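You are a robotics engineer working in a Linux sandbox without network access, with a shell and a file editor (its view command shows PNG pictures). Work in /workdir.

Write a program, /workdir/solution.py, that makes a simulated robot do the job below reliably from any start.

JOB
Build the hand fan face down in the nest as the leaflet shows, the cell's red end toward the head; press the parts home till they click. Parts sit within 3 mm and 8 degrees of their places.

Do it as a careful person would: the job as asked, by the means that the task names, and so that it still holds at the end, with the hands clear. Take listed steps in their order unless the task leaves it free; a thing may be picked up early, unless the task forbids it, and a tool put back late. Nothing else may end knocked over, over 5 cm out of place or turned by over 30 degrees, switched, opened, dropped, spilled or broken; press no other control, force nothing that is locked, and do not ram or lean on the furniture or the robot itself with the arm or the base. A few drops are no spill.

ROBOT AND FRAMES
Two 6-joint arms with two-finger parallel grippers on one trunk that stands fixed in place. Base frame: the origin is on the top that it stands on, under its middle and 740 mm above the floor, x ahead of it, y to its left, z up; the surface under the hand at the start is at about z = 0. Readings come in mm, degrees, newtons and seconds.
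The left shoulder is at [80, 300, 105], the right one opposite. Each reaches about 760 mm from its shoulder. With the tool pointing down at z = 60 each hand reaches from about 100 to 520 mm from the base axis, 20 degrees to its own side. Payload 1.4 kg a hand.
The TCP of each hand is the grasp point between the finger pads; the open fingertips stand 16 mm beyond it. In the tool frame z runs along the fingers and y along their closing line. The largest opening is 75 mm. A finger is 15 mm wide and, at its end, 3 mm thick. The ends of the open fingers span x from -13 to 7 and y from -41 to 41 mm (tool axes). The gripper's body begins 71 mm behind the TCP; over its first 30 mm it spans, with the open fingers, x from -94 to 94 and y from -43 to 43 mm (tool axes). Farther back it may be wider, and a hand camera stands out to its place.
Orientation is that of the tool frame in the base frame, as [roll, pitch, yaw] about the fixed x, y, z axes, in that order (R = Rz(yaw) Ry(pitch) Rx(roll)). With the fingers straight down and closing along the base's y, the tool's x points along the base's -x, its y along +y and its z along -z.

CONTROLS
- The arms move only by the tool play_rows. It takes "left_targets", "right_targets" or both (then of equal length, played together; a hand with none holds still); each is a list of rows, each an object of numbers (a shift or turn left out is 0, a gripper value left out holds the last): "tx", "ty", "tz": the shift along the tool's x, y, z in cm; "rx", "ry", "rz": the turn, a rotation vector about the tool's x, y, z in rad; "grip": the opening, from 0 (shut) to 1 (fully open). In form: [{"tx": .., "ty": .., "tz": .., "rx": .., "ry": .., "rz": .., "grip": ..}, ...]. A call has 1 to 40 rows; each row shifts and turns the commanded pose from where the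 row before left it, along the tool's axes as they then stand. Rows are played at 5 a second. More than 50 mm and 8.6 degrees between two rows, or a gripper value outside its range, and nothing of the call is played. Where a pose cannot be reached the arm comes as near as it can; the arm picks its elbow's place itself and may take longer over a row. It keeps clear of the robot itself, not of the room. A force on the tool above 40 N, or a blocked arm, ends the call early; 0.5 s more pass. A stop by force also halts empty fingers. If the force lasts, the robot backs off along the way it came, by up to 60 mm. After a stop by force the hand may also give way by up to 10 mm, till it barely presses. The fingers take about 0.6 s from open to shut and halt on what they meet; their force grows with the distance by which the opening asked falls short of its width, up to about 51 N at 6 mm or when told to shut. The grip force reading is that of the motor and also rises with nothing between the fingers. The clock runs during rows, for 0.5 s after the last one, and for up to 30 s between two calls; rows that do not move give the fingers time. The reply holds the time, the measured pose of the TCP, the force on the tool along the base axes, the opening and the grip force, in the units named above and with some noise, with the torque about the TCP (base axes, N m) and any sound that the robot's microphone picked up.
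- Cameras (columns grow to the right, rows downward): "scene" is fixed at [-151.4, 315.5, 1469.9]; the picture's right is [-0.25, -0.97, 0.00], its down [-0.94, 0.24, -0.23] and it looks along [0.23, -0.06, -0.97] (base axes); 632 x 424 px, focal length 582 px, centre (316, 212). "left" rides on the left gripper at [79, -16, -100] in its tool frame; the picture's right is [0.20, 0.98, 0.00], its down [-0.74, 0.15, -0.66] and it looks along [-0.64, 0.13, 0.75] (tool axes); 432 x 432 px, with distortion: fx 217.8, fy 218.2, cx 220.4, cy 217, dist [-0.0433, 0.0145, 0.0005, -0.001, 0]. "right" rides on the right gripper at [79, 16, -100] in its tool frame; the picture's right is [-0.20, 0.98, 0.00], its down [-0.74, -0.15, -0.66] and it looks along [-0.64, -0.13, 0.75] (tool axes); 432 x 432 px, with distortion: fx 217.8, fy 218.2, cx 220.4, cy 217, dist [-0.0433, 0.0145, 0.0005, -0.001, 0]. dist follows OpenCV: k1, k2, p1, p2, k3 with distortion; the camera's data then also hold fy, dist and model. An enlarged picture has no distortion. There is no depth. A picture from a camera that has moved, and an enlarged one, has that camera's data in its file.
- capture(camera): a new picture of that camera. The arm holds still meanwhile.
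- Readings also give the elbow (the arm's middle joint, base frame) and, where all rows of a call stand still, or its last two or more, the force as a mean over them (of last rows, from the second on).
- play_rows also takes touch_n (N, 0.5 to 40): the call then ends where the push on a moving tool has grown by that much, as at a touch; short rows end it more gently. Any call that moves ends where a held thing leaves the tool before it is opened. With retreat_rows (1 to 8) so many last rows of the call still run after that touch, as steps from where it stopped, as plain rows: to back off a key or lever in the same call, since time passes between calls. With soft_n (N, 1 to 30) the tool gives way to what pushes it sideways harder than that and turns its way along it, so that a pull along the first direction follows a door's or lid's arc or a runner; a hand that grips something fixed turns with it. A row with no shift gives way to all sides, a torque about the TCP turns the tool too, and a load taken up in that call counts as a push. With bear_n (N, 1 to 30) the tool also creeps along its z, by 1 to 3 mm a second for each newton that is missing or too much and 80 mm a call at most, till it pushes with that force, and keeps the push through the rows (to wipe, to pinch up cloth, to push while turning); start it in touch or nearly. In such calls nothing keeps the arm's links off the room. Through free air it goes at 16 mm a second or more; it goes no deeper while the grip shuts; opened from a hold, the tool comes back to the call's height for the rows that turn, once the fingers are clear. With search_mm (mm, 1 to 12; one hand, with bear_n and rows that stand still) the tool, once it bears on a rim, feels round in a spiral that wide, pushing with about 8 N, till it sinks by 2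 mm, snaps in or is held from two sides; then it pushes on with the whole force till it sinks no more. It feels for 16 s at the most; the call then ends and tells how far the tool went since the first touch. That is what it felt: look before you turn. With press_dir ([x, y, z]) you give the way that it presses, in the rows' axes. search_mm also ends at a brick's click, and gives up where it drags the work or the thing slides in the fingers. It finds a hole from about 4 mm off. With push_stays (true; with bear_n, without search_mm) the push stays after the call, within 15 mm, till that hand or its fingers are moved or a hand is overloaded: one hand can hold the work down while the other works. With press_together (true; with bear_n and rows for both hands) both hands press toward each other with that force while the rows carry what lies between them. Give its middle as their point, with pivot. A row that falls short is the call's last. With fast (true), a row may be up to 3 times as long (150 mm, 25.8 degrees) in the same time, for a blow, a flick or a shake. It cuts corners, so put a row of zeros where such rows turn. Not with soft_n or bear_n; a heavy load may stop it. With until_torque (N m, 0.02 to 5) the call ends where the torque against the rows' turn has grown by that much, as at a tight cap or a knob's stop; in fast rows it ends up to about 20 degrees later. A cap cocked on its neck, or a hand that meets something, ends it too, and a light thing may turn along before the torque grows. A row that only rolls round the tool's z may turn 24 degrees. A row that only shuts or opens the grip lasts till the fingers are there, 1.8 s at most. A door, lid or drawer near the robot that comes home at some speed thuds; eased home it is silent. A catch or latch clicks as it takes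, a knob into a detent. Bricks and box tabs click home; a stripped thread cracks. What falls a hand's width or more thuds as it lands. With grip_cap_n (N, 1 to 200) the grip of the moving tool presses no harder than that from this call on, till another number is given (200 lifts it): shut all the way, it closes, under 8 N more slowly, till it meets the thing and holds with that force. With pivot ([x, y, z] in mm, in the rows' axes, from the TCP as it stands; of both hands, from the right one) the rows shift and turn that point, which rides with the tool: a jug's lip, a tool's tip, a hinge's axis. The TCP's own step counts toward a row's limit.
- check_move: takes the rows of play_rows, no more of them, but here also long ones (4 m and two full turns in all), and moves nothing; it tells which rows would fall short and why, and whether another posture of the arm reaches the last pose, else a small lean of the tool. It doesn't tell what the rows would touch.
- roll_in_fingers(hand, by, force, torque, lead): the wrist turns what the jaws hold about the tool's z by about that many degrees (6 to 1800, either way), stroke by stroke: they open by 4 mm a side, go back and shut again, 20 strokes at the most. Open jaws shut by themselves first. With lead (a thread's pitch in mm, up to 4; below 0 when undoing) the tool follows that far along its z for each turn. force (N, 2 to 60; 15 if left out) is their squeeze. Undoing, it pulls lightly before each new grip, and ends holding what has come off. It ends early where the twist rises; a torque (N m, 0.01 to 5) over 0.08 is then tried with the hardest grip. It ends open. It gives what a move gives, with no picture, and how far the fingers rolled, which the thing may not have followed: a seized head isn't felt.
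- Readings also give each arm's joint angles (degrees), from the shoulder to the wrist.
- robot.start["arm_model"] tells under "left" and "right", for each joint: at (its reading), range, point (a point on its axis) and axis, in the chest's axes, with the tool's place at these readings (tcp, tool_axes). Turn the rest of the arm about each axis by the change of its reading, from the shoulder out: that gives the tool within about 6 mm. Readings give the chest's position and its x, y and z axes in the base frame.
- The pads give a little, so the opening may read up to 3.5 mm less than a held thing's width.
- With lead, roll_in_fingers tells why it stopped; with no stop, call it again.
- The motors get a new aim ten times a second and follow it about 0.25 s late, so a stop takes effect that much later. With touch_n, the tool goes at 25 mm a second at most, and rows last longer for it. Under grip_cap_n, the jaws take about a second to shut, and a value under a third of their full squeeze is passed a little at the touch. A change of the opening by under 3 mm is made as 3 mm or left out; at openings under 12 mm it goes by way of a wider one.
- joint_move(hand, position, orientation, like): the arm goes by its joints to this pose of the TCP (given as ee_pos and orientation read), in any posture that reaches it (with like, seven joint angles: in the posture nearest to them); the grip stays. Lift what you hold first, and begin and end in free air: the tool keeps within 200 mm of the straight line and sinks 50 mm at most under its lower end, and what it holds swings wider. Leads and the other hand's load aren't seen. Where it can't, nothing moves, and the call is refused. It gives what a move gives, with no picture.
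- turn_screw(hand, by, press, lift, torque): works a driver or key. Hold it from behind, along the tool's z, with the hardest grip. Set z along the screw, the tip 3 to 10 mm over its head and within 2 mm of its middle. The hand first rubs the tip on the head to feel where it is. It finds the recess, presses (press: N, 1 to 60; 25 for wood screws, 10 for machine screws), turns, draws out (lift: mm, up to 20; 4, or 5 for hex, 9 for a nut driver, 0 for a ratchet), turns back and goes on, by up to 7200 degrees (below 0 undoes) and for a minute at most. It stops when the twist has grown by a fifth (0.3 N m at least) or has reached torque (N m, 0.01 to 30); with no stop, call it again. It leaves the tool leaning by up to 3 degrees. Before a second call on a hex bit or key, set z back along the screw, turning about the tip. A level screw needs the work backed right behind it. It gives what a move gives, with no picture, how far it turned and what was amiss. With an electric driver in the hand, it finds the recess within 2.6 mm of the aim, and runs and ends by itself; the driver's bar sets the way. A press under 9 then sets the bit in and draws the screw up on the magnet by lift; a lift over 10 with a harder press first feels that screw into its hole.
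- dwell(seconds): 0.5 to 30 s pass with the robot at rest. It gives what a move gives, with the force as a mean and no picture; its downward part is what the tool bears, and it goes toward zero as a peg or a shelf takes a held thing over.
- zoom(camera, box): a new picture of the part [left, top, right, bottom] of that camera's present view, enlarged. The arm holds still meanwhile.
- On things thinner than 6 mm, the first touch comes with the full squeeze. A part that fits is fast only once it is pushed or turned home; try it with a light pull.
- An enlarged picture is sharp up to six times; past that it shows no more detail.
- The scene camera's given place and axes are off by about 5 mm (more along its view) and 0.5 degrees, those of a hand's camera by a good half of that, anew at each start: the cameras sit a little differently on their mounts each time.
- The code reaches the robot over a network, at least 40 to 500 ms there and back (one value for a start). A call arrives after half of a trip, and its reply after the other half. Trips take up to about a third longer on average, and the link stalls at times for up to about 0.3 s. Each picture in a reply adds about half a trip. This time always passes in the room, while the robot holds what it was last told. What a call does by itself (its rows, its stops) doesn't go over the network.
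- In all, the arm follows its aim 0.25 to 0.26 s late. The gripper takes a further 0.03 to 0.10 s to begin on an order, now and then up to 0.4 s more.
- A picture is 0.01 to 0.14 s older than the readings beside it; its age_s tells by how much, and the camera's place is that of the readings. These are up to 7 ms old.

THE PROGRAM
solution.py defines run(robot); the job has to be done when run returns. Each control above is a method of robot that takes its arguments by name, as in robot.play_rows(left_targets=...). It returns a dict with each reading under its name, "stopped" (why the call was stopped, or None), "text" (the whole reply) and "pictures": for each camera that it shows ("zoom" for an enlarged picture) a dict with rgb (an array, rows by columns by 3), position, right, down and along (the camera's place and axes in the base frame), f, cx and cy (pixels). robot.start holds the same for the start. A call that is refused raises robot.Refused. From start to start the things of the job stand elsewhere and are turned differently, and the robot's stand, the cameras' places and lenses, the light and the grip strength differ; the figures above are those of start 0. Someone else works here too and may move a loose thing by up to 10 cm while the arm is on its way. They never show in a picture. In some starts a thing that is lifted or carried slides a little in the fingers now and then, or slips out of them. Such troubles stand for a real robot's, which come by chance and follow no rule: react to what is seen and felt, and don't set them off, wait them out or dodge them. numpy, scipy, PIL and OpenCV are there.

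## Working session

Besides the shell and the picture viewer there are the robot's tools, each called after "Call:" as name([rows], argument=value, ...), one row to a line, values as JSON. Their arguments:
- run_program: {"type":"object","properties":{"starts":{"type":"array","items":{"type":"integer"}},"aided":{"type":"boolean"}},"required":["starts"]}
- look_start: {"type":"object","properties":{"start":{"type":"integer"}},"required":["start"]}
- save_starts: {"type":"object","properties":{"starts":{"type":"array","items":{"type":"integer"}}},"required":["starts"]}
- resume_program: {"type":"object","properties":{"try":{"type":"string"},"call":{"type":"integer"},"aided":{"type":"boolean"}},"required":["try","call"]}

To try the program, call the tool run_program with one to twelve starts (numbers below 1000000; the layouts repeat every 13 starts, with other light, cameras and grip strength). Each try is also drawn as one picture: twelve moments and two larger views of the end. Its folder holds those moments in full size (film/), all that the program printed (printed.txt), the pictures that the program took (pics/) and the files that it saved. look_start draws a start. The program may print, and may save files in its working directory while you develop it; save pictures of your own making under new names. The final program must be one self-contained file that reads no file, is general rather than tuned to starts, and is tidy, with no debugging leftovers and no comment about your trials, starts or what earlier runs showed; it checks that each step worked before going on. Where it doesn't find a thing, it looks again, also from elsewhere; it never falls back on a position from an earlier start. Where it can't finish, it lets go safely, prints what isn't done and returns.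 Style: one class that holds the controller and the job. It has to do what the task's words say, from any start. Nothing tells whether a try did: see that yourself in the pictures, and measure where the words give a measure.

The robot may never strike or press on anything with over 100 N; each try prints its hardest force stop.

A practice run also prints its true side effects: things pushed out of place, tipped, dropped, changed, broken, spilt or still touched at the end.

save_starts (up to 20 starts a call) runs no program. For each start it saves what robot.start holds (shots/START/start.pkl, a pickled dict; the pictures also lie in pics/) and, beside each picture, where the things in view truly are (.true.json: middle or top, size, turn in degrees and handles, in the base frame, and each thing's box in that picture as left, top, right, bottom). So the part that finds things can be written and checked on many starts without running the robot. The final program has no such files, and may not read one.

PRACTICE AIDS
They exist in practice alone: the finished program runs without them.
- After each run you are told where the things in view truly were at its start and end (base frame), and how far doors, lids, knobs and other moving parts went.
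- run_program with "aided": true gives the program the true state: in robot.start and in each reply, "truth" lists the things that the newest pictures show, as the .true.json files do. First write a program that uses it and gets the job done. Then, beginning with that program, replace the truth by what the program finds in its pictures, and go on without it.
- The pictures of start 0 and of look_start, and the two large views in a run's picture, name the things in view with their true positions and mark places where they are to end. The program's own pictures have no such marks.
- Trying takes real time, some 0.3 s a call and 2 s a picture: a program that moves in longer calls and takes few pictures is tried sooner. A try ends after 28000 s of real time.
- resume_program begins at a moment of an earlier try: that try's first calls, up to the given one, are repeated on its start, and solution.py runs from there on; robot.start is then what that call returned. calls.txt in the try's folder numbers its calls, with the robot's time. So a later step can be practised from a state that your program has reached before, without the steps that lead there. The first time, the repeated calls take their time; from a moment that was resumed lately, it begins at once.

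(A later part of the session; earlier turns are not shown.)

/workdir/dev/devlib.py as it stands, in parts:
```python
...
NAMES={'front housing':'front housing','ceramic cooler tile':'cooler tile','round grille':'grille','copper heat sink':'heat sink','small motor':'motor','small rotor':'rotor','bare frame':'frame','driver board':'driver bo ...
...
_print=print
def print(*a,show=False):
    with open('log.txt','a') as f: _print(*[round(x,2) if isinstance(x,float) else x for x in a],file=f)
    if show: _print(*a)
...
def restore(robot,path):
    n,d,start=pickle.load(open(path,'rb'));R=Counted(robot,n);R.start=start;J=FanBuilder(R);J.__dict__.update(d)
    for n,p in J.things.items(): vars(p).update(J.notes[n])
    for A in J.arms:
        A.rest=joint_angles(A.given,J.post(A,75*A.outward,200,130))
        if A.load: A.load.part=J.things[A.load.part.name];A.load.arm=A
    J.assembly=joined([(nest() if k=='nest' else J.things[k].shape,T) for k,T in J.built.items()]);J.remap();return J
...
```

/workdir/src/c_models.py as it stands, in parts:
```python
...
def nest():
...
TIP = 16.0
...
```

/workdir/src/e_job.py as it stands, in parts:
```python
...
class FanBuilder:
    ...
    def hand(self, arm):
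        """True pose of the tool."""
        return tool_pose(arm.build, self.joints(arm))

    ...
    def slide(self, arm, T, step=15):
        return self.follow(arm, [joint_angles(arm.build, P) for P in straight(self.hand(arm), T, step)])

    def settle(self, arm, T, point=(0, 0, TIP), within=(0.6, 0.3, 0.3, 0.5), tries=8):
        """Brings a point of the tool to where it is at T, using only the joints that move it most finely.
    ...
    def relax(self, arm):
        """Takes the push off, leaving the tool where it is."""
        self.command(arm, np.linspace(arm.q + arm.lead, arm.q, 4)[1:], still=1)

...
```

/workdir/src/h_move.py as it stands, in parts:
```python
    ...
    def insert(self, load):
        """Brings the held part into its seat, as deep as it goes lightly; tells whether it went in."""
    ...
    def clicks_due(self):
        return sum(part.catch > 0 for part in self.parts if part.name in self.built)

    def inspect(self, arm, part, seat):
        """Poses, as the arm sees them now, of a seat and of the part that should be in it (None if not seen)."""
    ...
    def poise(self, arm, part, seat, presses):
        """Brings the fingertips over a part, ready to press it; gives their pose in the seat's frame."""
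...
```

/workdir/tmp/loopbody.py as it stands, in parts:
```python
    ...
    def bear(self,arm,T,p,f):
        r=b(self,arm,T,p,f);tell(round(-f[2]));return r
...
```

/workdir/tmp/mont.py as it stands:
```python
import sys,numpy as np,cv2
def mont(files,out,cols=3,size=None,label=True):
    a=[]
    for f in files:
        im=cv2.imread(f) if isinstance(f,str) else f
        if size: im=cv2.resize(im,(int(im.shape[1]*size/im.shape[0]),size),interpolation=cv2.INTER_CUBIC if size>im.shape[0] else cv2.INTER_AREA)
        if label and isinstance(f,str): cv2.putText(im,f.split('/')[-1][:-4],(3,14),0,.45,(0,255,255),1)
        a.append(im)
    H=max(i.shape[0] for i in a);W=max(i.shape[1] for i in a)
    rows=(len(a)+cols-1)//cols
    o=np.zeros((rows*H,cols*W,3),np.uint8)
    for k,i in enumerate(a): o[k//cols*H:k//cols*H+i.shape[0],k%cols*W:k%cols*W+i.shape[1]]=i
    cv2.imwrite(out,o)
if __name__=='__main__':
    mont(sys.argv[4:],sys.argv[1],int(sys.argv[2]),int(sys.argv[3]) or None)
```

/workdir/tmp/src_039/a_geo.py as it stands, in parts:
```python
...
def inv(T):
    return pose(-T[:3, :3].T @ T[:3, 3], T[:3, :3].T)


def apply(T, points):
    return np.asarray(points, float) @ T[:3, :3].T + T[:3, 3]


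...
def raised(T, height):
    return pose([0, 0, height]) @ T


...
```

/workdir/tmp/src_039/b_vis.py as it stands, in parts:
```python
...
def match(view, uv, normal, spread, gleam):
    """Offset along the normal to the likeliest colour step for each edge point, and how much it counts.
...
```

```bash
cd /workdir && grep -v settle runs/043_start26/log.txt | cut -c1-200
```

```text
== checkpoint 563 over wire loop t 5 cpu 0
  in hand [0. 0. 0. 0. 0. 0.] 0.25 1.2 0.26 1.52 
  nest [-0.11  0.78  0.03 -0.04 -0.    0.05] 0.51
  work [-0.35  0.32 -0.02 -0.    0.    0.08] 0.49
  in hand [ 0.04 -0.    0.02 -0.01 -0.05  0.01] 0.36 10.02 0.33 7.02 
  nest [ 0.06  0.31  0.12 -0.04 -0.01 -0.04] 0.49
  work [-0.2   0.22 -0.02 -0.    0.    0.18] 0.46
  start [1.09 2.06 6.25] dipped [-0.3  -0.45  2.79]
  lowered [-0.3  -0.45  2.79] [-0.3 -1.1  2.9]
  nest [ 0.29  1.   -0.37  0.   -0.03  0.01] 0.48
  work [-0.41  0.04 -0.03 -0.    0.    0.  ] 0.55
  visual gap [-1.51 -0.19  3.09] encoder [-1.3   0.29  2.64] yaw 0.6 0.29
  nest [ 0.49 -0.32 -0.01  0.03 -0.01 -0.1 ] 0.54
  work [ 0.03 -0.01 -0.    0.    0.    0.  ] 0.47
  placed [ 0.2   0.07  0.5   2.14 -0.09  1.09] 0.46 50.31 0.38 30.59 
  push 24 [ 5.02  0.47 -1.27] [-9.4 -1.6 24.3]
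  nest [ 0.48 -0.34  0.47  0.05 -0.01 -0.15] 0.54
  work [ 0.27 -0.07  0.02 -0.    0.    0.06] 0.56
  placed [ 0.28  0.16  1.8  -0.24  0.86  1.1 ] 0.37 27.4 0.33 18.39 
  push 29 [ 5.32  1.14 -3.84] [-10.1   0.3  28.1]
  nest [ 0.52  0.1   0.52  0.03 -0.01 -0.13] 0.53
  work [ 0.32 -0.03  0.02 -0.   -0.    0.01] 0.57
  placed [ 0.54  0.24  1.99 -0.25  0.51  0.71] 0.36 23.9 0.36 25.14 
  push 29 [ 5.34  1.35 -3.16] [-10.8   3.   29.2]
  nest [ 0.31 -0.41  0.2   0.06 -0.02 -0.14] 0.48
  work [ 0.46 -0.07  0.05  0.   -0.   -0.04] 0.5
  placed [ 0.59  0.25  2.4  -0.21  0.62  0.71] 0.36 23.81 0.44 42.78 
  grip 27.9 28.6 off [ 0.69 -0.29 -0.19] [-1.38  0.5   1.35]
  in hand [0. 0. 0. 0. 0. 0.] 0.12 -10.99 0.1 -12.84 
== checkpoint 637 over wire loop t 171 cpu 9
  in hand [0. 0. 0. 0. 0. 0.] 0.01 -21.61 0.21 -3.07 
  nest [ 0.22  0.95  0.58 -0.06  0.    0.13] 0.51
  work [0.44 0.2  0.03 0.   0.   0.03] 0.54
  in hand [0. 0. 0. 0. 0. 0.] 0.02 -20.38 0.23 -0.86 
  nest [-0.18  0.41  0.32 -0.05  0.   -0.02] 0.51
  work [0.4  0.14 0.03 0.   0.   0.05] 0.51
  start [0.43 2.04 5.99] dipped [0.03 0.08 4.48]
  slid [-0.26 -1.93  3.62]
  slid [-0.2  -3.15  2.79]
  lowered [-0.2  -3.15  2.79] [ 0.3 -1.5  8. ]
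  nest [ 1.21  0.2  -0.12 -0.01 -0.01 -0.13] 0.41
  work [ 0.06  0.12  0.01 -0.   -0.    0.11] 0.28
  visual gap [-5.06  0.84  2.39] encoder [-3.9   0.44  2.21] yaw -0.1 0.04
  in hand [0. 0. 0. 0. 0. 0.] 0.0 -21.69 0.31 5.43 
  nest [ 0.28  0.16  0.12 -0.05 -0.02  0.01] 0.49
  work [-0.37  0.21 -0.03 -0.    0.   -0.06] 0.49
  start [0.46 1.67 5.9 ] dipped [-0.65 -2.07  4.1 ]
  slid [-0.76 -2.68  4.22]
  lowered [-0.76 -2.68  4.22] [-0.1  0.   6.7]
  nest [ 1.32  0.36 -0.09 -0.01 -0.02 -0.21] 0.48
  work [-0.01  0.02 -0.    0.   -0.    0.05] 0.32
  visual gap [-5.54  1.4   2.77] encoder [-4.15  1.23  3.  ] yaw -0.0 0.03
  in hand [0. 0. 0. 0. 0. 0.] 0.0 -21.69 0.27 2.62 
  nest [ 0.91  0.31  0.06 -0.01  0.01 -0.11] 0.5
  work [ 0.04  0.05  0.   -0.    0.   -0.02] 0.33
  start [0.3  1.49 6.28] dipped [0.37 0.63 6.13]
  slid [ 0.03 -1.65  5.53]
  slid [-0.47 -2.34  4.72]
  slid [-0.4  -2.84  4.35]
  lowered [-0.4  -2.84  4.35] [-1.3 -2.1 12.3]
  nest [ 2.34 -0.25 -0.14 -0.03 -0.02 -0.06] 0.35
  work [ 0.03  0.06  0.01  0.   -0.   -0.  ] 0.21
  visual gap [-7.51  1.49  1.31] encoder [-4.78  0.85  2.99] yaw -0.7 0.17
  in hand [0. 0. 0. 0. 0. 0.] 0.01 -20.8 0.33 7.95 
  nest [ 1.71 -0.25 -0.17 -0.01 -0.02  0.03] 0.42
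  work [ 0.06  0.04  0.   -0.   -0.    0.07] 0.28
  start [1.04 1.96 5.32] dipped [0.94 2.17 5.2 ]
  slid [0.58 0.26 5.19]
  lowered [0.58 0.26 5.19] [ 0.4  0.6 12.4]
  nest [ 2.16 -0.68 -0.37 -0.05 -0.01  0.05] 0.41
  work [-0.07  0.12  0.   -0.   -0.    0.18] 0.31
  visual gap [-2.23  0.84  5.2 ] encoder [-2.31  0.03  5.11] yaw -0.7 0.13
  in hand [0. 0. 0. 0. 0. 0.] 0.01 -20.7 0.36 9.2 
  nest [ 0.89 -0.06 -0.03 -0.01 -0.02 -0.08] 0.41
  work [-0.2   0.06 -0.    0.   -0.   -0.07] 0.33
  start [1.05 1.79 5.97] dipped [1.02 1.45 6.35]
  slid [0.86 0.68 5.57]
  slid [1.15 2.23 6.25]
  lowered [1.15 2.23 6.25] [ 6.9 -0.9 21.5]
  nest [ 1.03 -0.83 -0.34 -0.03 -0.01  0.01] 0.36
  work [-0.08 -0.03 -0.   -0.   -0.   -0.  ] 0.29
  visual gap [-2.72  1.64  6.24] encoder [-1.96 -0.23  6.85] yaw -1.2 0.13
  in hand [0. 0. 0. 0. 0. 0.] 0.01 -20.08 0.3 4.53 
  nest [ 0.82 -0.06 -0.39 -0.03 -0.02  0.07] 0.48
  work [-0.19  0.07 -0.01 -0.    0.    0.07] 0.5
  #714  heard: pop
  start [-0.33 -1.25  5.58] dipped [-0.16 -1.38  5.69]
  slid [-0.2 -1.2  5.6]
  lowered [-0.2 -1.2  5.6] [-0.1 -1.2 24.1]
  nest [ 2.17 -1.02 -0.32 -0.04 -0.    0.01] 0.35
  work [-0.12  0.04 -0.    0.   -0.   -0.01] 0.43
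  visual gap [-5.81  0.84  2.89] encoder [-4.41  0.63  4.17] yaw -1.6 0.09
TROUBLE there is no room to set the wire loop down
== checkpoint 725 trouble t 317 cpu 27
== checkpoint 726 over wire loop t 339 cpu 27
  in hand [0. 0. 0. 0. 0. 0.] 0.01 -19.88 0.32 6.72 
  nest [ 1.54  0.19  0.24 -0.04 -0.03 -0.04] 0.48
  work [ 0.24  0.2   0.02 -0.   -0.    0.16] 0.49
  start [0.41 1.45 5.19] dipped [0.48 1.32 4.74]
  slid [0.55 1.79 3.83]
  slid [0.9  1.63 2.89]
  lowered [0.9  1.63 2.89] [-0.3  1.7 15.1]
  nest [ 2.07  0.    0.38 -0.01 -0.02 -0.08] 0.45
  work [ 0.13  0.06  0.01 -0.    0.    0.06] 0.42
  visual gap [ 0.52 -0.49  3.09] encoder [ 0.98 -0.86  3.41] yaw 0.5 0.01
  nest [ 0.48 -0.23  0.11 -0.05 -0.06 -0.1 ] 0.57
  work [ 0.03  0.04 -0.01 -0.    0.    0.28] 0.6
  placed [0.07 0.03 0.48 0.23 0.18 0.73] 0.06 -43.96 0.27 5.68 
TROUBLE the wire loop is not in its seat
== checkpoint 747 trouble t 379 cpu 30
doubt [135.53 227.12   8.  ] 50
  nest [ 0.17  0.54  0.29 -0.09  0.08  0.13] 0.61
  work [ 0.3   0.06 -0.01  0.    0.    0.15] 0.64
  heap 728 0.39 [[0.92, 0.01, -0.4, 145.1], [-0.06, 0.99, -0.12, 218.77], [0.39, 0.13, 0.91, 7.12]]
doubt [215.53 227.12   8.  ] 50
  pedestal [('wire loop', 0.07)]
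  pedestal [('wire loop', 0.06)]
  nest [-0.42  0.39  0.73 -0.11  0.06  0.11] 0.62
  work [ 0.28  0.01 -0.03  0.    0.    0.13] 0.61
  heap 728 0.43 [[0.11, -0.92, -0.36, 171.76], [0.93, -0.03, 0.37, 215.19], [-0.35, -0.38, 0.86, 34.48]]
  landed [173.41 215.58  42.48]
doubt [135.53 307.12   8.  ] 50
  blob [207.02 281.9    8.  ] 24.7
  pedestal [('wire loop', 0.08)]
doubt [ 55.53 227.12   8.  ] 50
  pedestal [('wire loop', 0.07)]
  pedestal [('wire loop', 0.11)]
  pedestal [('wire loop', 0.1)]
  nest [-0.28  1.35  1.24  0.06  0.01  0.01] 0.58
  work [ 0.28  0.08  0.03  0.   -0.01 -0.01] 0.56
  heap 728 0.54 [[0.52, 0.85, 0.02, 169.57], [-0.65, 0.38, 0.65, 217.69], [0.55, -0.36, 0.76, 30.89]]
  landed [165.66 208.63  38.89]
doubt [135.53 147.12   8.  ] 50
doubt [168.79 334.61  13.89] 20
  pedestal [('wire loop', 0.11)]
  pedestal [('wire loop', 0.04)]
  pedestal [('wire loop', 0.1)]
doubt [195.84 376.67  14.  ] 20
  pedestal [('wire loop', 0.07)]
  pedestal [('wire loop', 0.04)]
  pedestal [('wire loop', 0.08)]
doubt [222.89 418.72  14.11] 20
  pedestal [('wire loop', 0.02)]
  pedestal [('wire loop', 0.02)]
doubt [ 22.06 255.61   8.  ] 12.74
  blob [ 15.08 298.3    8.  ] 18.5
doubt [195.84 376.67  14.  ] 20
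  pedestal [('wire loop', 0.12)]
  pedestal [('wire loop', 0.04)]
  pedestal [('wire loop', 0.16)]
doubt [222.89 418.72  14.11] 20
  pedestal [('wire loop', 0.09)]
  pedestal [('wire loop', 0.05)]
  pedestal [('wire loop', 0.12)]
doubt [-13.97 457.48   8.  ] 18.95
doubt [ 55.92 376.53   8.  ] 42.86
  blob [ 25.07 365.36   8.  ] 43.3
  pedestal [('wire loop', 0.06)]
  pedestal [('wire loop', 0.13)]
  pedestal [('wire loop', 0.12)]
doubt [ -19.96 -270.69    8.  ] 11.63
doubt [ 80.95 382.48   8.  ] 22.89
  pedestal [('wire loop', 0.05)]
  pedestal [('wire loop', 0.11)]
doubt [ 27.95 382.01   8.  ] 24.52
  blob [ 39.6  370.76   8.  ] 41.4
  pedestal [('wire loop', 0.07)]
  pedestal [('wire loop', 0.04)]
  pedestal [('wire loop', 0.1)]
  pedestal [('wire loop', 0.1)]
  pedestal [('wire loop', 0.03)]
  pedestal [('wire loop', 0.1)]
  pedestal [('wire loop', 0.05)]
  pedestal [('wire loop', 0.1)]
  pedestal [('wire loop', 0.04)]
  pedestal [('wire loop', 0.09)]
Stopped: DEV LIMIT
```

```bash
cd /workdir/runs/043_start26 && ls my | head -12; python3 - <<'E'
import cv2,glob,numpy as np
fs=sorted(glob.glob('my/*placed_wire*.png'))[:4]
ims=[cv2.resize(cv2.imread(f)[190:330,100:330],None,fx=3.4,fy=3.4,interpolation=cv2.INTER_CUBIC) for f in fs]
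cv2.imwrite('/workdir/tmp/m.png',np.vstack([np.hstack(ims[:2]),np.hstack(ims[2:])]))
E
```

```text
0564_hover_wire_loop.json
0564_hover_wire_loop.png
0566_hover_wire_loop.json
0566_hover_wire_loop.png
0575_lowered_wire_loop.json
0575_lowered_wire_loop.png
0581_placed_wire_loop.json
0581_placed_wire_loop.png
0594_placed_wire_loop.json
0594_placed_wire_loop.png
0612_placed_wire_loop.json
0612_placed_wire_loop.png
```

View /workdir/tmp/m.png

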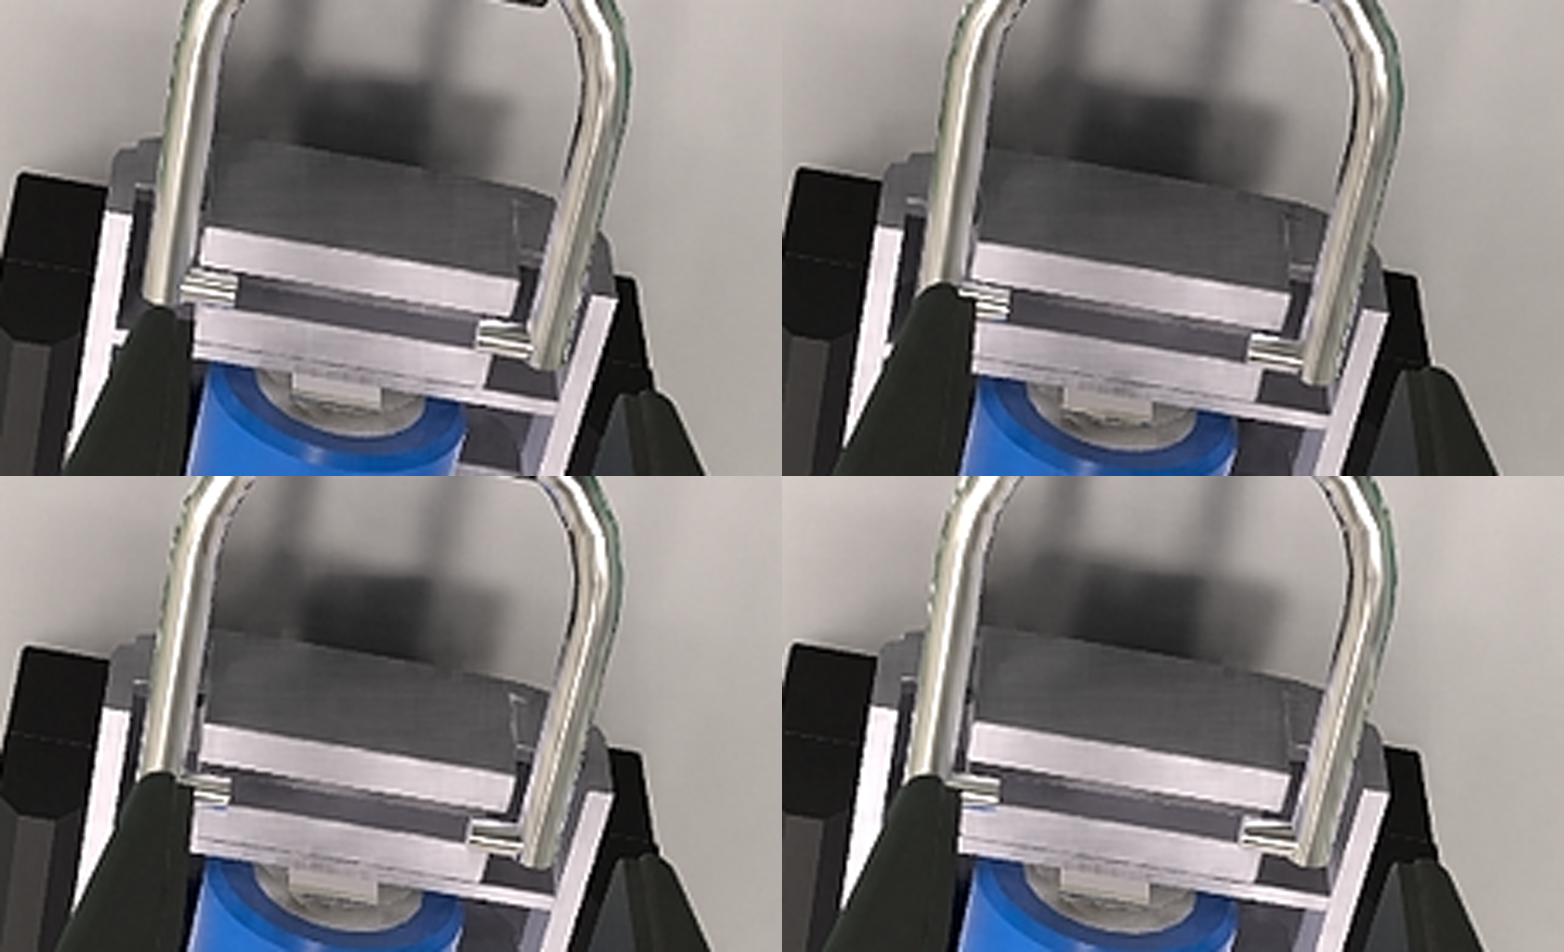

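```bash
cd /workdir && for d in runs/03[1-9]_*; do n=$(sed -n '/over wire loop/,/built wire loop/p' $d/log.txt 2>/dev/null | grep -e '  push' -e heard -e placed | cut -c1-75 | tr -s ' ' | tr '\n' ';' | cut -c1-620); [ -n "$n" ] && echo "${d#runs/} $n"; done
```

```text
031_start8  placed [ 0.22 0.06 0.45 0.43 -1.32 -0.79] 0.39 0.4 ; #619 heard: snap; push 24 [ 0.1 0.52 -3.08] [-0.4 -0.3 26.6];
036_start15  placed [ 0.24 -0.03 -3.29 -0.23 0.04 -1.23] 0.05 -30.31 0.28 4.89 ; placed [ 0.06 -1.57 3.37 -5.19 -0.79 0.57] 0.31 15.2 0.43 39.97 ASKEW; push 24 [-0.93 1.21 -4.74] [ 1.3 -0.8 20.7]; placed [ 1.06 -4.08 3.09 5.25 -0.87 -0.19] 0.13 -18.88 0.5 60.77 ASKEW; placed [ 1.94 2.49 7.21 2.3 -1.87 1.54] 0.1 -34.1 0.42 35.97 ASKEW;
036_start16  placed [-0.63 0.24 1.88 2.28 -2.97 1.08] 0.38 30.25 0.37 27.13 ; push 24 [-0.77 -1.78 -3.16] [-0.9 -0.6 21.3]; placed [-0.57 0.2 1.36 1.12 -4. 0.33] 0.33 20.31 0.29 10.17 ; #716 heard: snap; push 29 [-2.3 -3.05 -5.17] [ 0.4 0.1 27.7];
036_start17  placed [ 0.37 0.15 1.59 0.02 -0.89 0.11] 0.42 37.69 0.36 26.06 ; push 24 [ 0.29 0.56 -2.94] [-0.3 -0.2 25.1]; placed [ 0.21 0.1 1.34 0.28 -2.02 -1.49] 0.36 24.65 0.31 14.77 ; #805 heard: snap; push 24 [ 0.58 0.16 -3.59] [ 0. 1.1 24.7];
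036_start19  placed [ 0.17 -0.05 -1.94 -0.59 -0.25 0.78] 0.05 -36.21 0.24 -2.02 ;
036_start20  placed [-0.25 -0.07 -0.31 0.19 -2.32 -1.54] 0.39 33.81 0.37 28.49 ; push 24 [ 0.5 -0.15 -1.99] [-0.2 -0.7 24. ]; placed [-0.15 0.02 0.97 -0.14 -1.81 -1.94] 0.34 21.3 0.36 24.78 ; #756 heard: snap; push 29 [-2.75 2.18 -5.22] [ 0.8 0.4 27.6];
039_start26  placed [ 0.06 0.04 0.85 0.69 -0.77 0.03] 0.48 55.9 0.46 48.64 ; push 24 [-1.65 2.34 -2.81] [-0.1 -0.7 24.5]; placed [ 0.14 0.12 1.94 0.2 -0.68 -0.15] 0.48 51.94 0.48 52.08 ; push 29 [-2.2 3.25 -4.18] [-1.1 -0.6 27.9]; placed [ 0.15 0.12 1.88 0.23 -0.3 -0.33] 0.46 48.48 0.46 48.46 ; push 29 [-1.14 2.8 -4.32] [ 0.6 -1.1 25.8]; placed [ 0.25 0.14 1.95 0.42 -0.71 0.17] 0.46 47.35 0.46 46.17 ;
039_start27  placed [-0.34 0.11 0.78 2.94 -1.44 -4.09] 0.36 25.55 0.34 20.53 ; push 24 [-1.58 -0.44 -3.51] [ 0.4 1.2 22.4]; placed [ 0.53 -0.31 -4.66 -0.13 0.83 -4.06] 0.2 -8.1 0.35 23.67 ;
039_start28  placed [-0.19 -0.07 -1.28 1.41 0.68 2.78] 0.14 -20.39 0.29 6.86 ;
039_start29  placed [ 0.32 0. 1.31 3.31 -0.93 0.5 ] 0.42 40.82 0.38 31.11 ; push 24 [-1.09 -1.21 -3.54] [-1.7 1.9 21.5]; placed [ 0.45 -0.01 1.99 1.35 -1.11 -0.31] 0.34 22.6 0.35 25.15 ; #617 heard: snap; push 29 [-1.15 -1.39 -4.77] [-1. -0.3 24.6];
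039_start30  placed [ 1.26 0.26 -0.56 0.62 -0.48 0.41] 0.5 54.71 0.32 15.27 ; #701 heard: snap; push 19 [-1.09 0.82 -2.27] [-0.3 -0.1 21.4];
039_start31  placed [-0.31 -0.05 0.22 1.39 -2.46 -1.52] 0.4 37.03 0.35 25.14 ; #806 heard: snap; push 24 [ 0.27 0.93 -2.98] [ 0.3 -0.3 25. ];
039_start32  placed [ 0.06 0.1 2.09 2.08 -1.18 0.78] 0.36 27.54 0.38 29.56 ; push 24 [-0.51 0.97 -3.7 ] [ 0.2 0.2 22.5]; placed [ 0. 0.08 1.71 0.5 -0.48 0.46] 0.4 34.38 0.36 24.51 ; #589 heard: snap; push 29 [-1.51 2.19 -5.05] [-0.1 -0.5 26.1];
039_start33  placed [-0.16 -0.01 0.65 0.81 0.44 -0.67] 0.47 51.93 0.39 33.53 ; push 24 [-0.04 1.62 -2.59] [-0.3 -0.5 25.9]; placed [ 0.18 0.06 0.15 -0.41 -1.18 0.27] 0.41 36.68 0.37 26.84 ; push 29 [-2.28 2.25 -4.06] [-1.3 0.2 28.9]; placed [-1.03 -0.16 2.55 0.89 -0.99 -2.3 ] 0.38 28.77 0.34 22.06 ; push 29 [-1.02 1.73 -4.91] [-0.1 -0.4 25.3]; placed [-0.49 -0.02 2.38 0.39 -0.46 -1.91] 0.36 26.53 0.38 30.54 ; placed [ 0.52 0.01 -2.2 -0.5 0.54 -0.99] 0.05 -32.96 0.24 -1.56 ;
039_start35  placed [0.29 0.14 1.66 0.83 0.12 1.23] 0.39 32.71 0.34 21.42 ; #558 heard: snap; push 24 [-0.34 0.76 -3.18] [ 0.6 0.8 25.1];
039_start36  placed [-0.13 -0.02 0.52 0.19 0.34 -0.38] 0.45 46.29 0.37 27.04 ; push 24 [ 0.17 0.74 -1.43] [ 0.8 -1.1 23.3]; placed [-0.2 -0.06 -0.01 1.43 0.19 0.47] 0.38 32.03 0.33 17.5 ; #635 heard: snap; push 24 [-0.82 0.41 -2.82] [ 0.7 0.2 25.4];
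```

```bash
cd /workdir && cat > tmp/body.py <<'E'
def run(robot):
    J=restore(robot,'/workdir/runs/039_start26/cp_0562_over_wire_loop.pk')
    arm=next(a for a in J.arms if a.load);way=arm.load;part=way.part
    def tell(tag):
        r=robot.capture(camera='scene');t={NAMES.get(x['name'],x['name']):x for x in r['truth']}
        _print(tag,'tip',apply(inv(J.nest)@J.hand(arm),[0,0,TIP]).round(1),'F',arm.force,[(n[-5:],t[n]['centre'],t[n].get('foot_top_z')) for n in ('frame','wire loop') if n in t],'clicks',J.clicks-J.clicks_due())
    J.insert(way);tell('inserted')
    press=J.poise(arm,part,way.seat,part.presses[0]);seat,T=J.inspect(arm,part,way.seat)
    goal=raised(seat,1)@press
    J.slide(arm,raised(goal,5),5);J.settle(arm,raised(goal,5),within=(1,.5,.5,2));J.slide(arm,goal,3);tell('touch')
    for f in range(4,30,5):
        J.bear(arm,goal,(0,0,TIP),J.nest[:3,:3]@[0,min(.25*f,3),-f]);tell(f)
        if J.clicks>J.clicks_due(): break
    J.relax(arm);J.slide(arm,raised(J.hand(arm),18),8);tell('off')
E
./mk tmp/body.py
```

```text
built
```

Call:
resume_program(try="039_start26", call=562, aided=true)

```text
start 26: the program ran to its end; ended at 760 s after 38 calls; force stops 0; side effects: none; picture: runs/044_start26/film.png
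truly, at the start (base frame, mm): front housing middle [170.0, 53.0, 13.0], turned 150.0 degrees; ceramic cooler tile middle [232.0, 416.0, 16.0], turned -123.0 degrees; round grille middle [347.0, -78.0, 6.0], turned -148.0 degrees; copper heat sink middle [240.0, 85.0, 5.0], turned -90.0 degrees; small motor middle [113.0, 460.0, 8.0], turned 155.0 degrees; small rotor middle [300.0, 564.0, 8.0], turned 158.0 degrees; bare frame middle [156.0, 598.0, 9.0], turned 15.0 degrees; driver board middle [204.0, 374.0, 19.0], turned -123.0 degrees; banded cell middle [186.0, -61.0, 9.0], turned -150.0 degrees; cell clamp middle [383.0, 266.0, 6.0], turned -99.0 degrees; open back shell middle [348.0, 109.0, 17.0], turned 19.0 degrees; trim ring middle [9.0, 130.0, 5.0], turned -63.0 degrees; hand fan leaflet middle [548.0, 235.0, 133.0], turned -87.0 degrees; carton of trim rings middle [549.0, -295.0, 55.0], turned -88.0 degrees; parts pallet middle [204.0, 374.0, 8.0], turned -123.0 degrees; carton of rotors middle [543.0, -105.0, 85.0], turned -89.0 degrees
truly, at the end (base frame, mm): round grille middle [347.0, -78.0, 6.0], turned -148.0 degrees; bare frame middle [231.0, 225.0, 32.0], turned -90.0 degrees; banded cell middle [197.0, 225.0, 34.0], turned -91.0 degrees; cell clamp middle [198.0, 225.0, 39.0], turned 91.0 degrees; wire loop middle [143.0, 224.0, 34.0], turned -89.0 degrees; open back shell middle [348.0, 109.0, 17.0], turned 19.0 degrees; trim ring middle [9.0, 130.0, 5.0], turned -63.0 degrees; parts pallet middle [204.0, 374.0, 8.0], turned -123.0 degrees; hand fan leaflet middle [548.0, 235.0, 133.0], turned -87.0 degrees; carton of drums middle [543.0, -525.0, 55.0], turned -92.0 degrees
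inserted tip [  -0.2 -141.4   47.3] F [-0.6  0.  -1.7] [('frame', [231.0, 225.0, 32.0], [23.0, 40.0]), (' loop', [143.0, 225.0, 35.0], [32.0, 38.0])] clicks 0
touch tip [   0.2 -135.2   36.5] F [-1.7  0.9  6.1] [('frame', [231.0, 225.0, 32.0], [23.0, 41.0]), (' loop', [142.0, 225.0, 35.0], [31.0, 38.0])] clicks 0
4 tip [  -0.2 -134.1   36.1] F [-0.9 -0.7  8.2] [('frame', [231.0, 225.0, 32.0], [22.0, 41.0]), (' loop', [143.0, 224.0, 35.0], [31.0, 38.0])] clicks 0
9 tip [   0.1 -133.8   35.7] F [-1.3  0.7 12.1] [('frame', [231.0, 225.0, 33.0], [22.0, 44.0]), (' loop', [143.0, 224.0, 35.0], [31.0, 38.0])] clicks 0
14 tip [  -0.2 -133.4   35.4] F [-2.9  1.1 15.8] [('frame', [231.0, 225.0, 33.0], [22.0, 45.0]), (' loop', [143.0, 224.0, 34.0], [31.0, 38.0])] clicks 0
19 tip [  -0.4 -133.    34.1] F [-0.5  0.1 21.4] [('frame', [231.0, 225.0, 31.0], [23.0, 40.0]), (' loop', [143.0, 224.0, 34.0], [31.0, 36.0])] clicks 1
off tip [   1.2 -133.1   50.8] F [ 0.6 -0.1 -1.4] [('frame', [231.0, 225.0, 32.0], [23.0, 40.0]), (' loop', [143.0, 224.0, 34.0], [32.0, 36.0])] clicks 1
```

```bash
cd /workdir/runs/043_start26 && python3 ../../tmp/mont.py /workdir/tmp/m.png 3 500 $(ls my/*held_wire*.png | head -1) $(ls my/063[89]*hover_wire*.png my/064*hover_wire*.png | head -2)
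```

```text
(no output)
```

View /workdir/tmp/m.png

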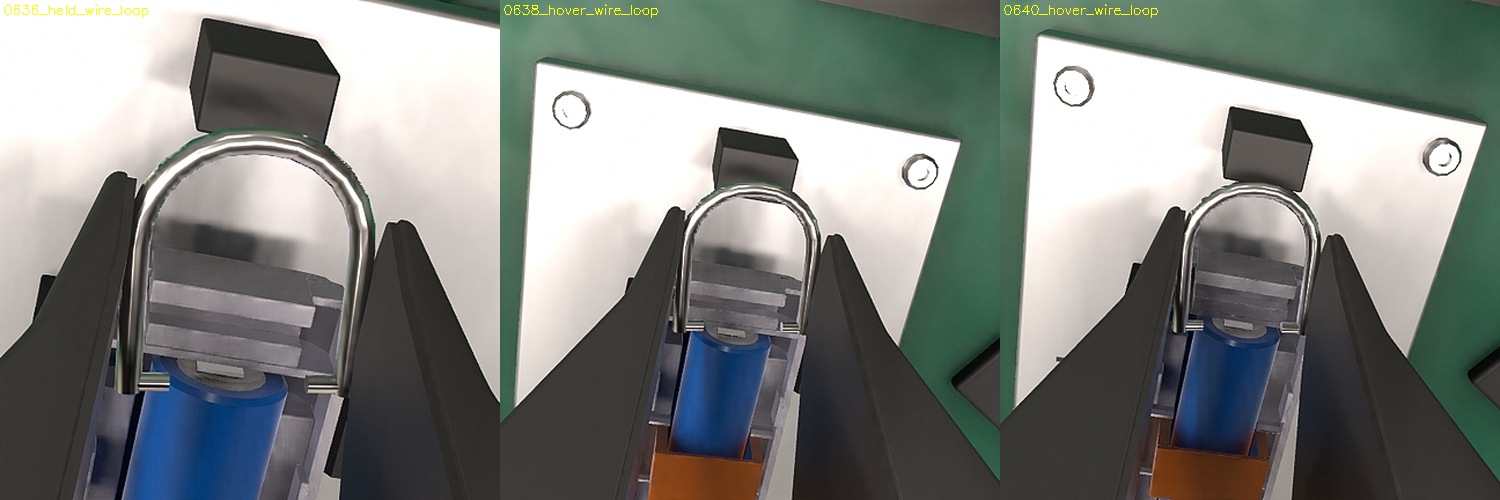

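```bash
cd /workdir
cat > tmp/inhand.py <<'E'
import sys,glob,re,collections
import numpy as np
rows=collections.defaultdict(list)
for d in sorted(glob.glob(sys.argv[1])):
    part=None;over=False
    for l in open(d+'/log.txt'):
        m=re.match(r'plan (.*) (left|right)',l)
        if m: part=m.group(1)
        if l.startswith('  in hand'):
            v=[float(x) for x in l.split(']')[1].split()[:4]];rows[part].append((v[2] if 'SLID' in l else v[0],d[-2:]))
for p,r in rows.items():
    r=sorted(x for x in r if x[1]!='34');print(p,len(r),'median',r[len(r)//2][0],r[:9])
E
python3 tmp/inhand.py 'runs/039_*'; grep -h mount runs/03[69]_*/log.txt | awk '{print $NF}' | sort -n | tr '\n' ' '; grep mount runs/039_start34/log.txt; ls runs/039_start34/pics | head -20
```

```text
front housing 36 median 0.47 [(0.4, '25'), (0.41, '28'), (0.43, '32'), (0.44, '25'), (0.44, '29'), (0.44, '30'), (0.44, '31'), (0.45, '25'), (0.45, '32')]
cooler tile 33 median 0.75 [(0.59, '32'), (0.6, '36'), (0.67, '32'), (0.69, '32'), (0.7, '28'), (0.7, '30'), (0.71, '25'), (0.71, '26'), (0.72, '26')]
heat sink 33 median 0.53 [(0.44, '33'), (0.45, '25'), (0.47, '30'), (0.48, '25'), (0.48, '29'), (0.48, '30'), (0.49, '32'), (0.5, '25'), (0.51, '32')]
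motor 65 median 0.66 [(0.52, '30'), (0.56, '29'), (0.56, '30'), (0.57, '27'), (0.57, '30'), (0.57, '31'), (0.58, '29'), (0.59, '31'), (0.6, '25')]
rotor 32 median 0.62 [(0.51, '36'), (0.54, '32'), (0.55, '27'), (0.55, '33'), (0.56, '30'), (0.57, '27'), (0.57, '31'), (0.58, '27'), (0.58, '30')]
frame 40 median 0.65 [(0.53, '31'), (0.54, '31'), (0.62, '30'), (0.62, '32'), (0.62, '32'), (0.63, '31'), (0.63, '32'), (0.63, '33'), (0.63, '33')]
driver board 43 median 0.58 [(0.5, '28'), (0.5, '30'), (0.52, '30'), (0.53, '30'), (0.53, '32'), (0.53, '32'), (0.53, '32'), (0.53, '32'), (0.53, '36')]
cell 50 median 0.7 [(0.62, '30'), (0.62, '32'), (0.63, '31'), (0.65, '30'), (0.65, '36'), (0.65, '36'), (0.66, '28'), (0.66, '29'), (0.66, '29')]
cell clamp 43 median 0.61 [(0.49, '36'), (0.5, '36'), (0.51, '36'), (0.52, '36'), (0.54, '31'), (0.56, '28'), (0.56, '30'), (0.56, '32'), (0.57, '30')]
wire loop 33 median 0.48 [(0.23, '33'), (0.31, '33'), (0.31, '33'), (0.33, '26'), (0.36, '26'), (0.37, '35'), (0.38, '33'), (0.38, '33'), (0.39, '33')]
back shell 29 median 0.48 [(0.34, '32'), (0.34, '35'), (0.35, '32'), (0.37, '31'), (0.37, '31'), (0.37, '35'), (0.37, '36'), (0.4, '36'), (0.45, '32')]
grille 19 median 0.68 [(0.61, '35'), (0.62, '36'), (0.66, '36'), (0.67, '30'), (0.67, '31'), (0.67, '32'), (0.67, '32'), (0.67, '36'), (0.68, '29')]
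trim ring 19 median 0.59 [(0.52, '30'), (0.53, '36'), (0.54, '30'), (0.55, '36'), (0.55, '36'), (0.56, '32'), (0.57, '32'), (0.58, '31'), (0.59, '30')]
0.09 0.1 0.56 0.57 0.57 0.57 0.58 0.58 0.58 0.59 0.59 0.59 0.6 0.6 0.6 0.6 0.61 0.61 0.61 0.61 0.61 0.62 0.62 0.62 0.62 0.62 0.62 0.62 0.63 0.63 0.63 0.64 0.65 0.65 0.65 0.65 0.65 0.65 0.65 0.65 0.65 0.66 0.66 0.67 0.67 0.68 mount left [ 0.25 -0.01  5.29  0.   -0.    0.  ] 0.1
mount right [-0.87 -2.06 -0.14 -0.   -0.    0.01] 0.62
000_left.json
000_left.png
000_right.json
000_right.png
000_scene.json
000_scene.png
006_zoom.json
006_zoom.png
007_zoom.json
007_zoom.png
012_zoom.json
012_zoom.png
014_zoom.json
014_zoom.png
015_zoom.json
015_zoom.png
017_zoom.json
017_zoom.png
020_zoom.json
020_zoom.png
```

```bash
cd /workdir && grep -l 'mount.* 0.09' runs/036_*/log.txt; grep -H 'mount.* 0.09' runs/036_*/log.txt; cd runs/039_start34 && python3 ../../tmp/mont.py /workdir/tmp/m.png 3 432 pics/012_zoom.png pics/014_zoom.png pics/015_zoom.png $(ls ../039_start35/pics/*zoom.png | sed -n 3,5p); head -20 calls.txt | cut -c1-150
```

```text
runs/036_start22/log.txt
runs/036_start22/log.txt:mount right [ 3.6   1.81 -6.92 -0.    0.    0.  ] 0.09
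1 2.1 s play_rows
2 4.1 s play_rows
3 7.1 s play_rows
4 10.1 s play_rows
5 10.2 s zoom
6 12.4 s zoom
7 16.8 s play_rows
8 18.0 s play_rows
9 18.0 s zoom
10 19.2 s play_rows
11 19.3 s zoom
12 19.4 s zoom
13 21.1 s play_rows
14 21.2 s zoom
15 23.9 s play_rows
16 24.0 s zoom
17 26.2 s play_rows
18 26.3 s zoom
19 28.9 s play_rows
20 29.0 s zoom
```

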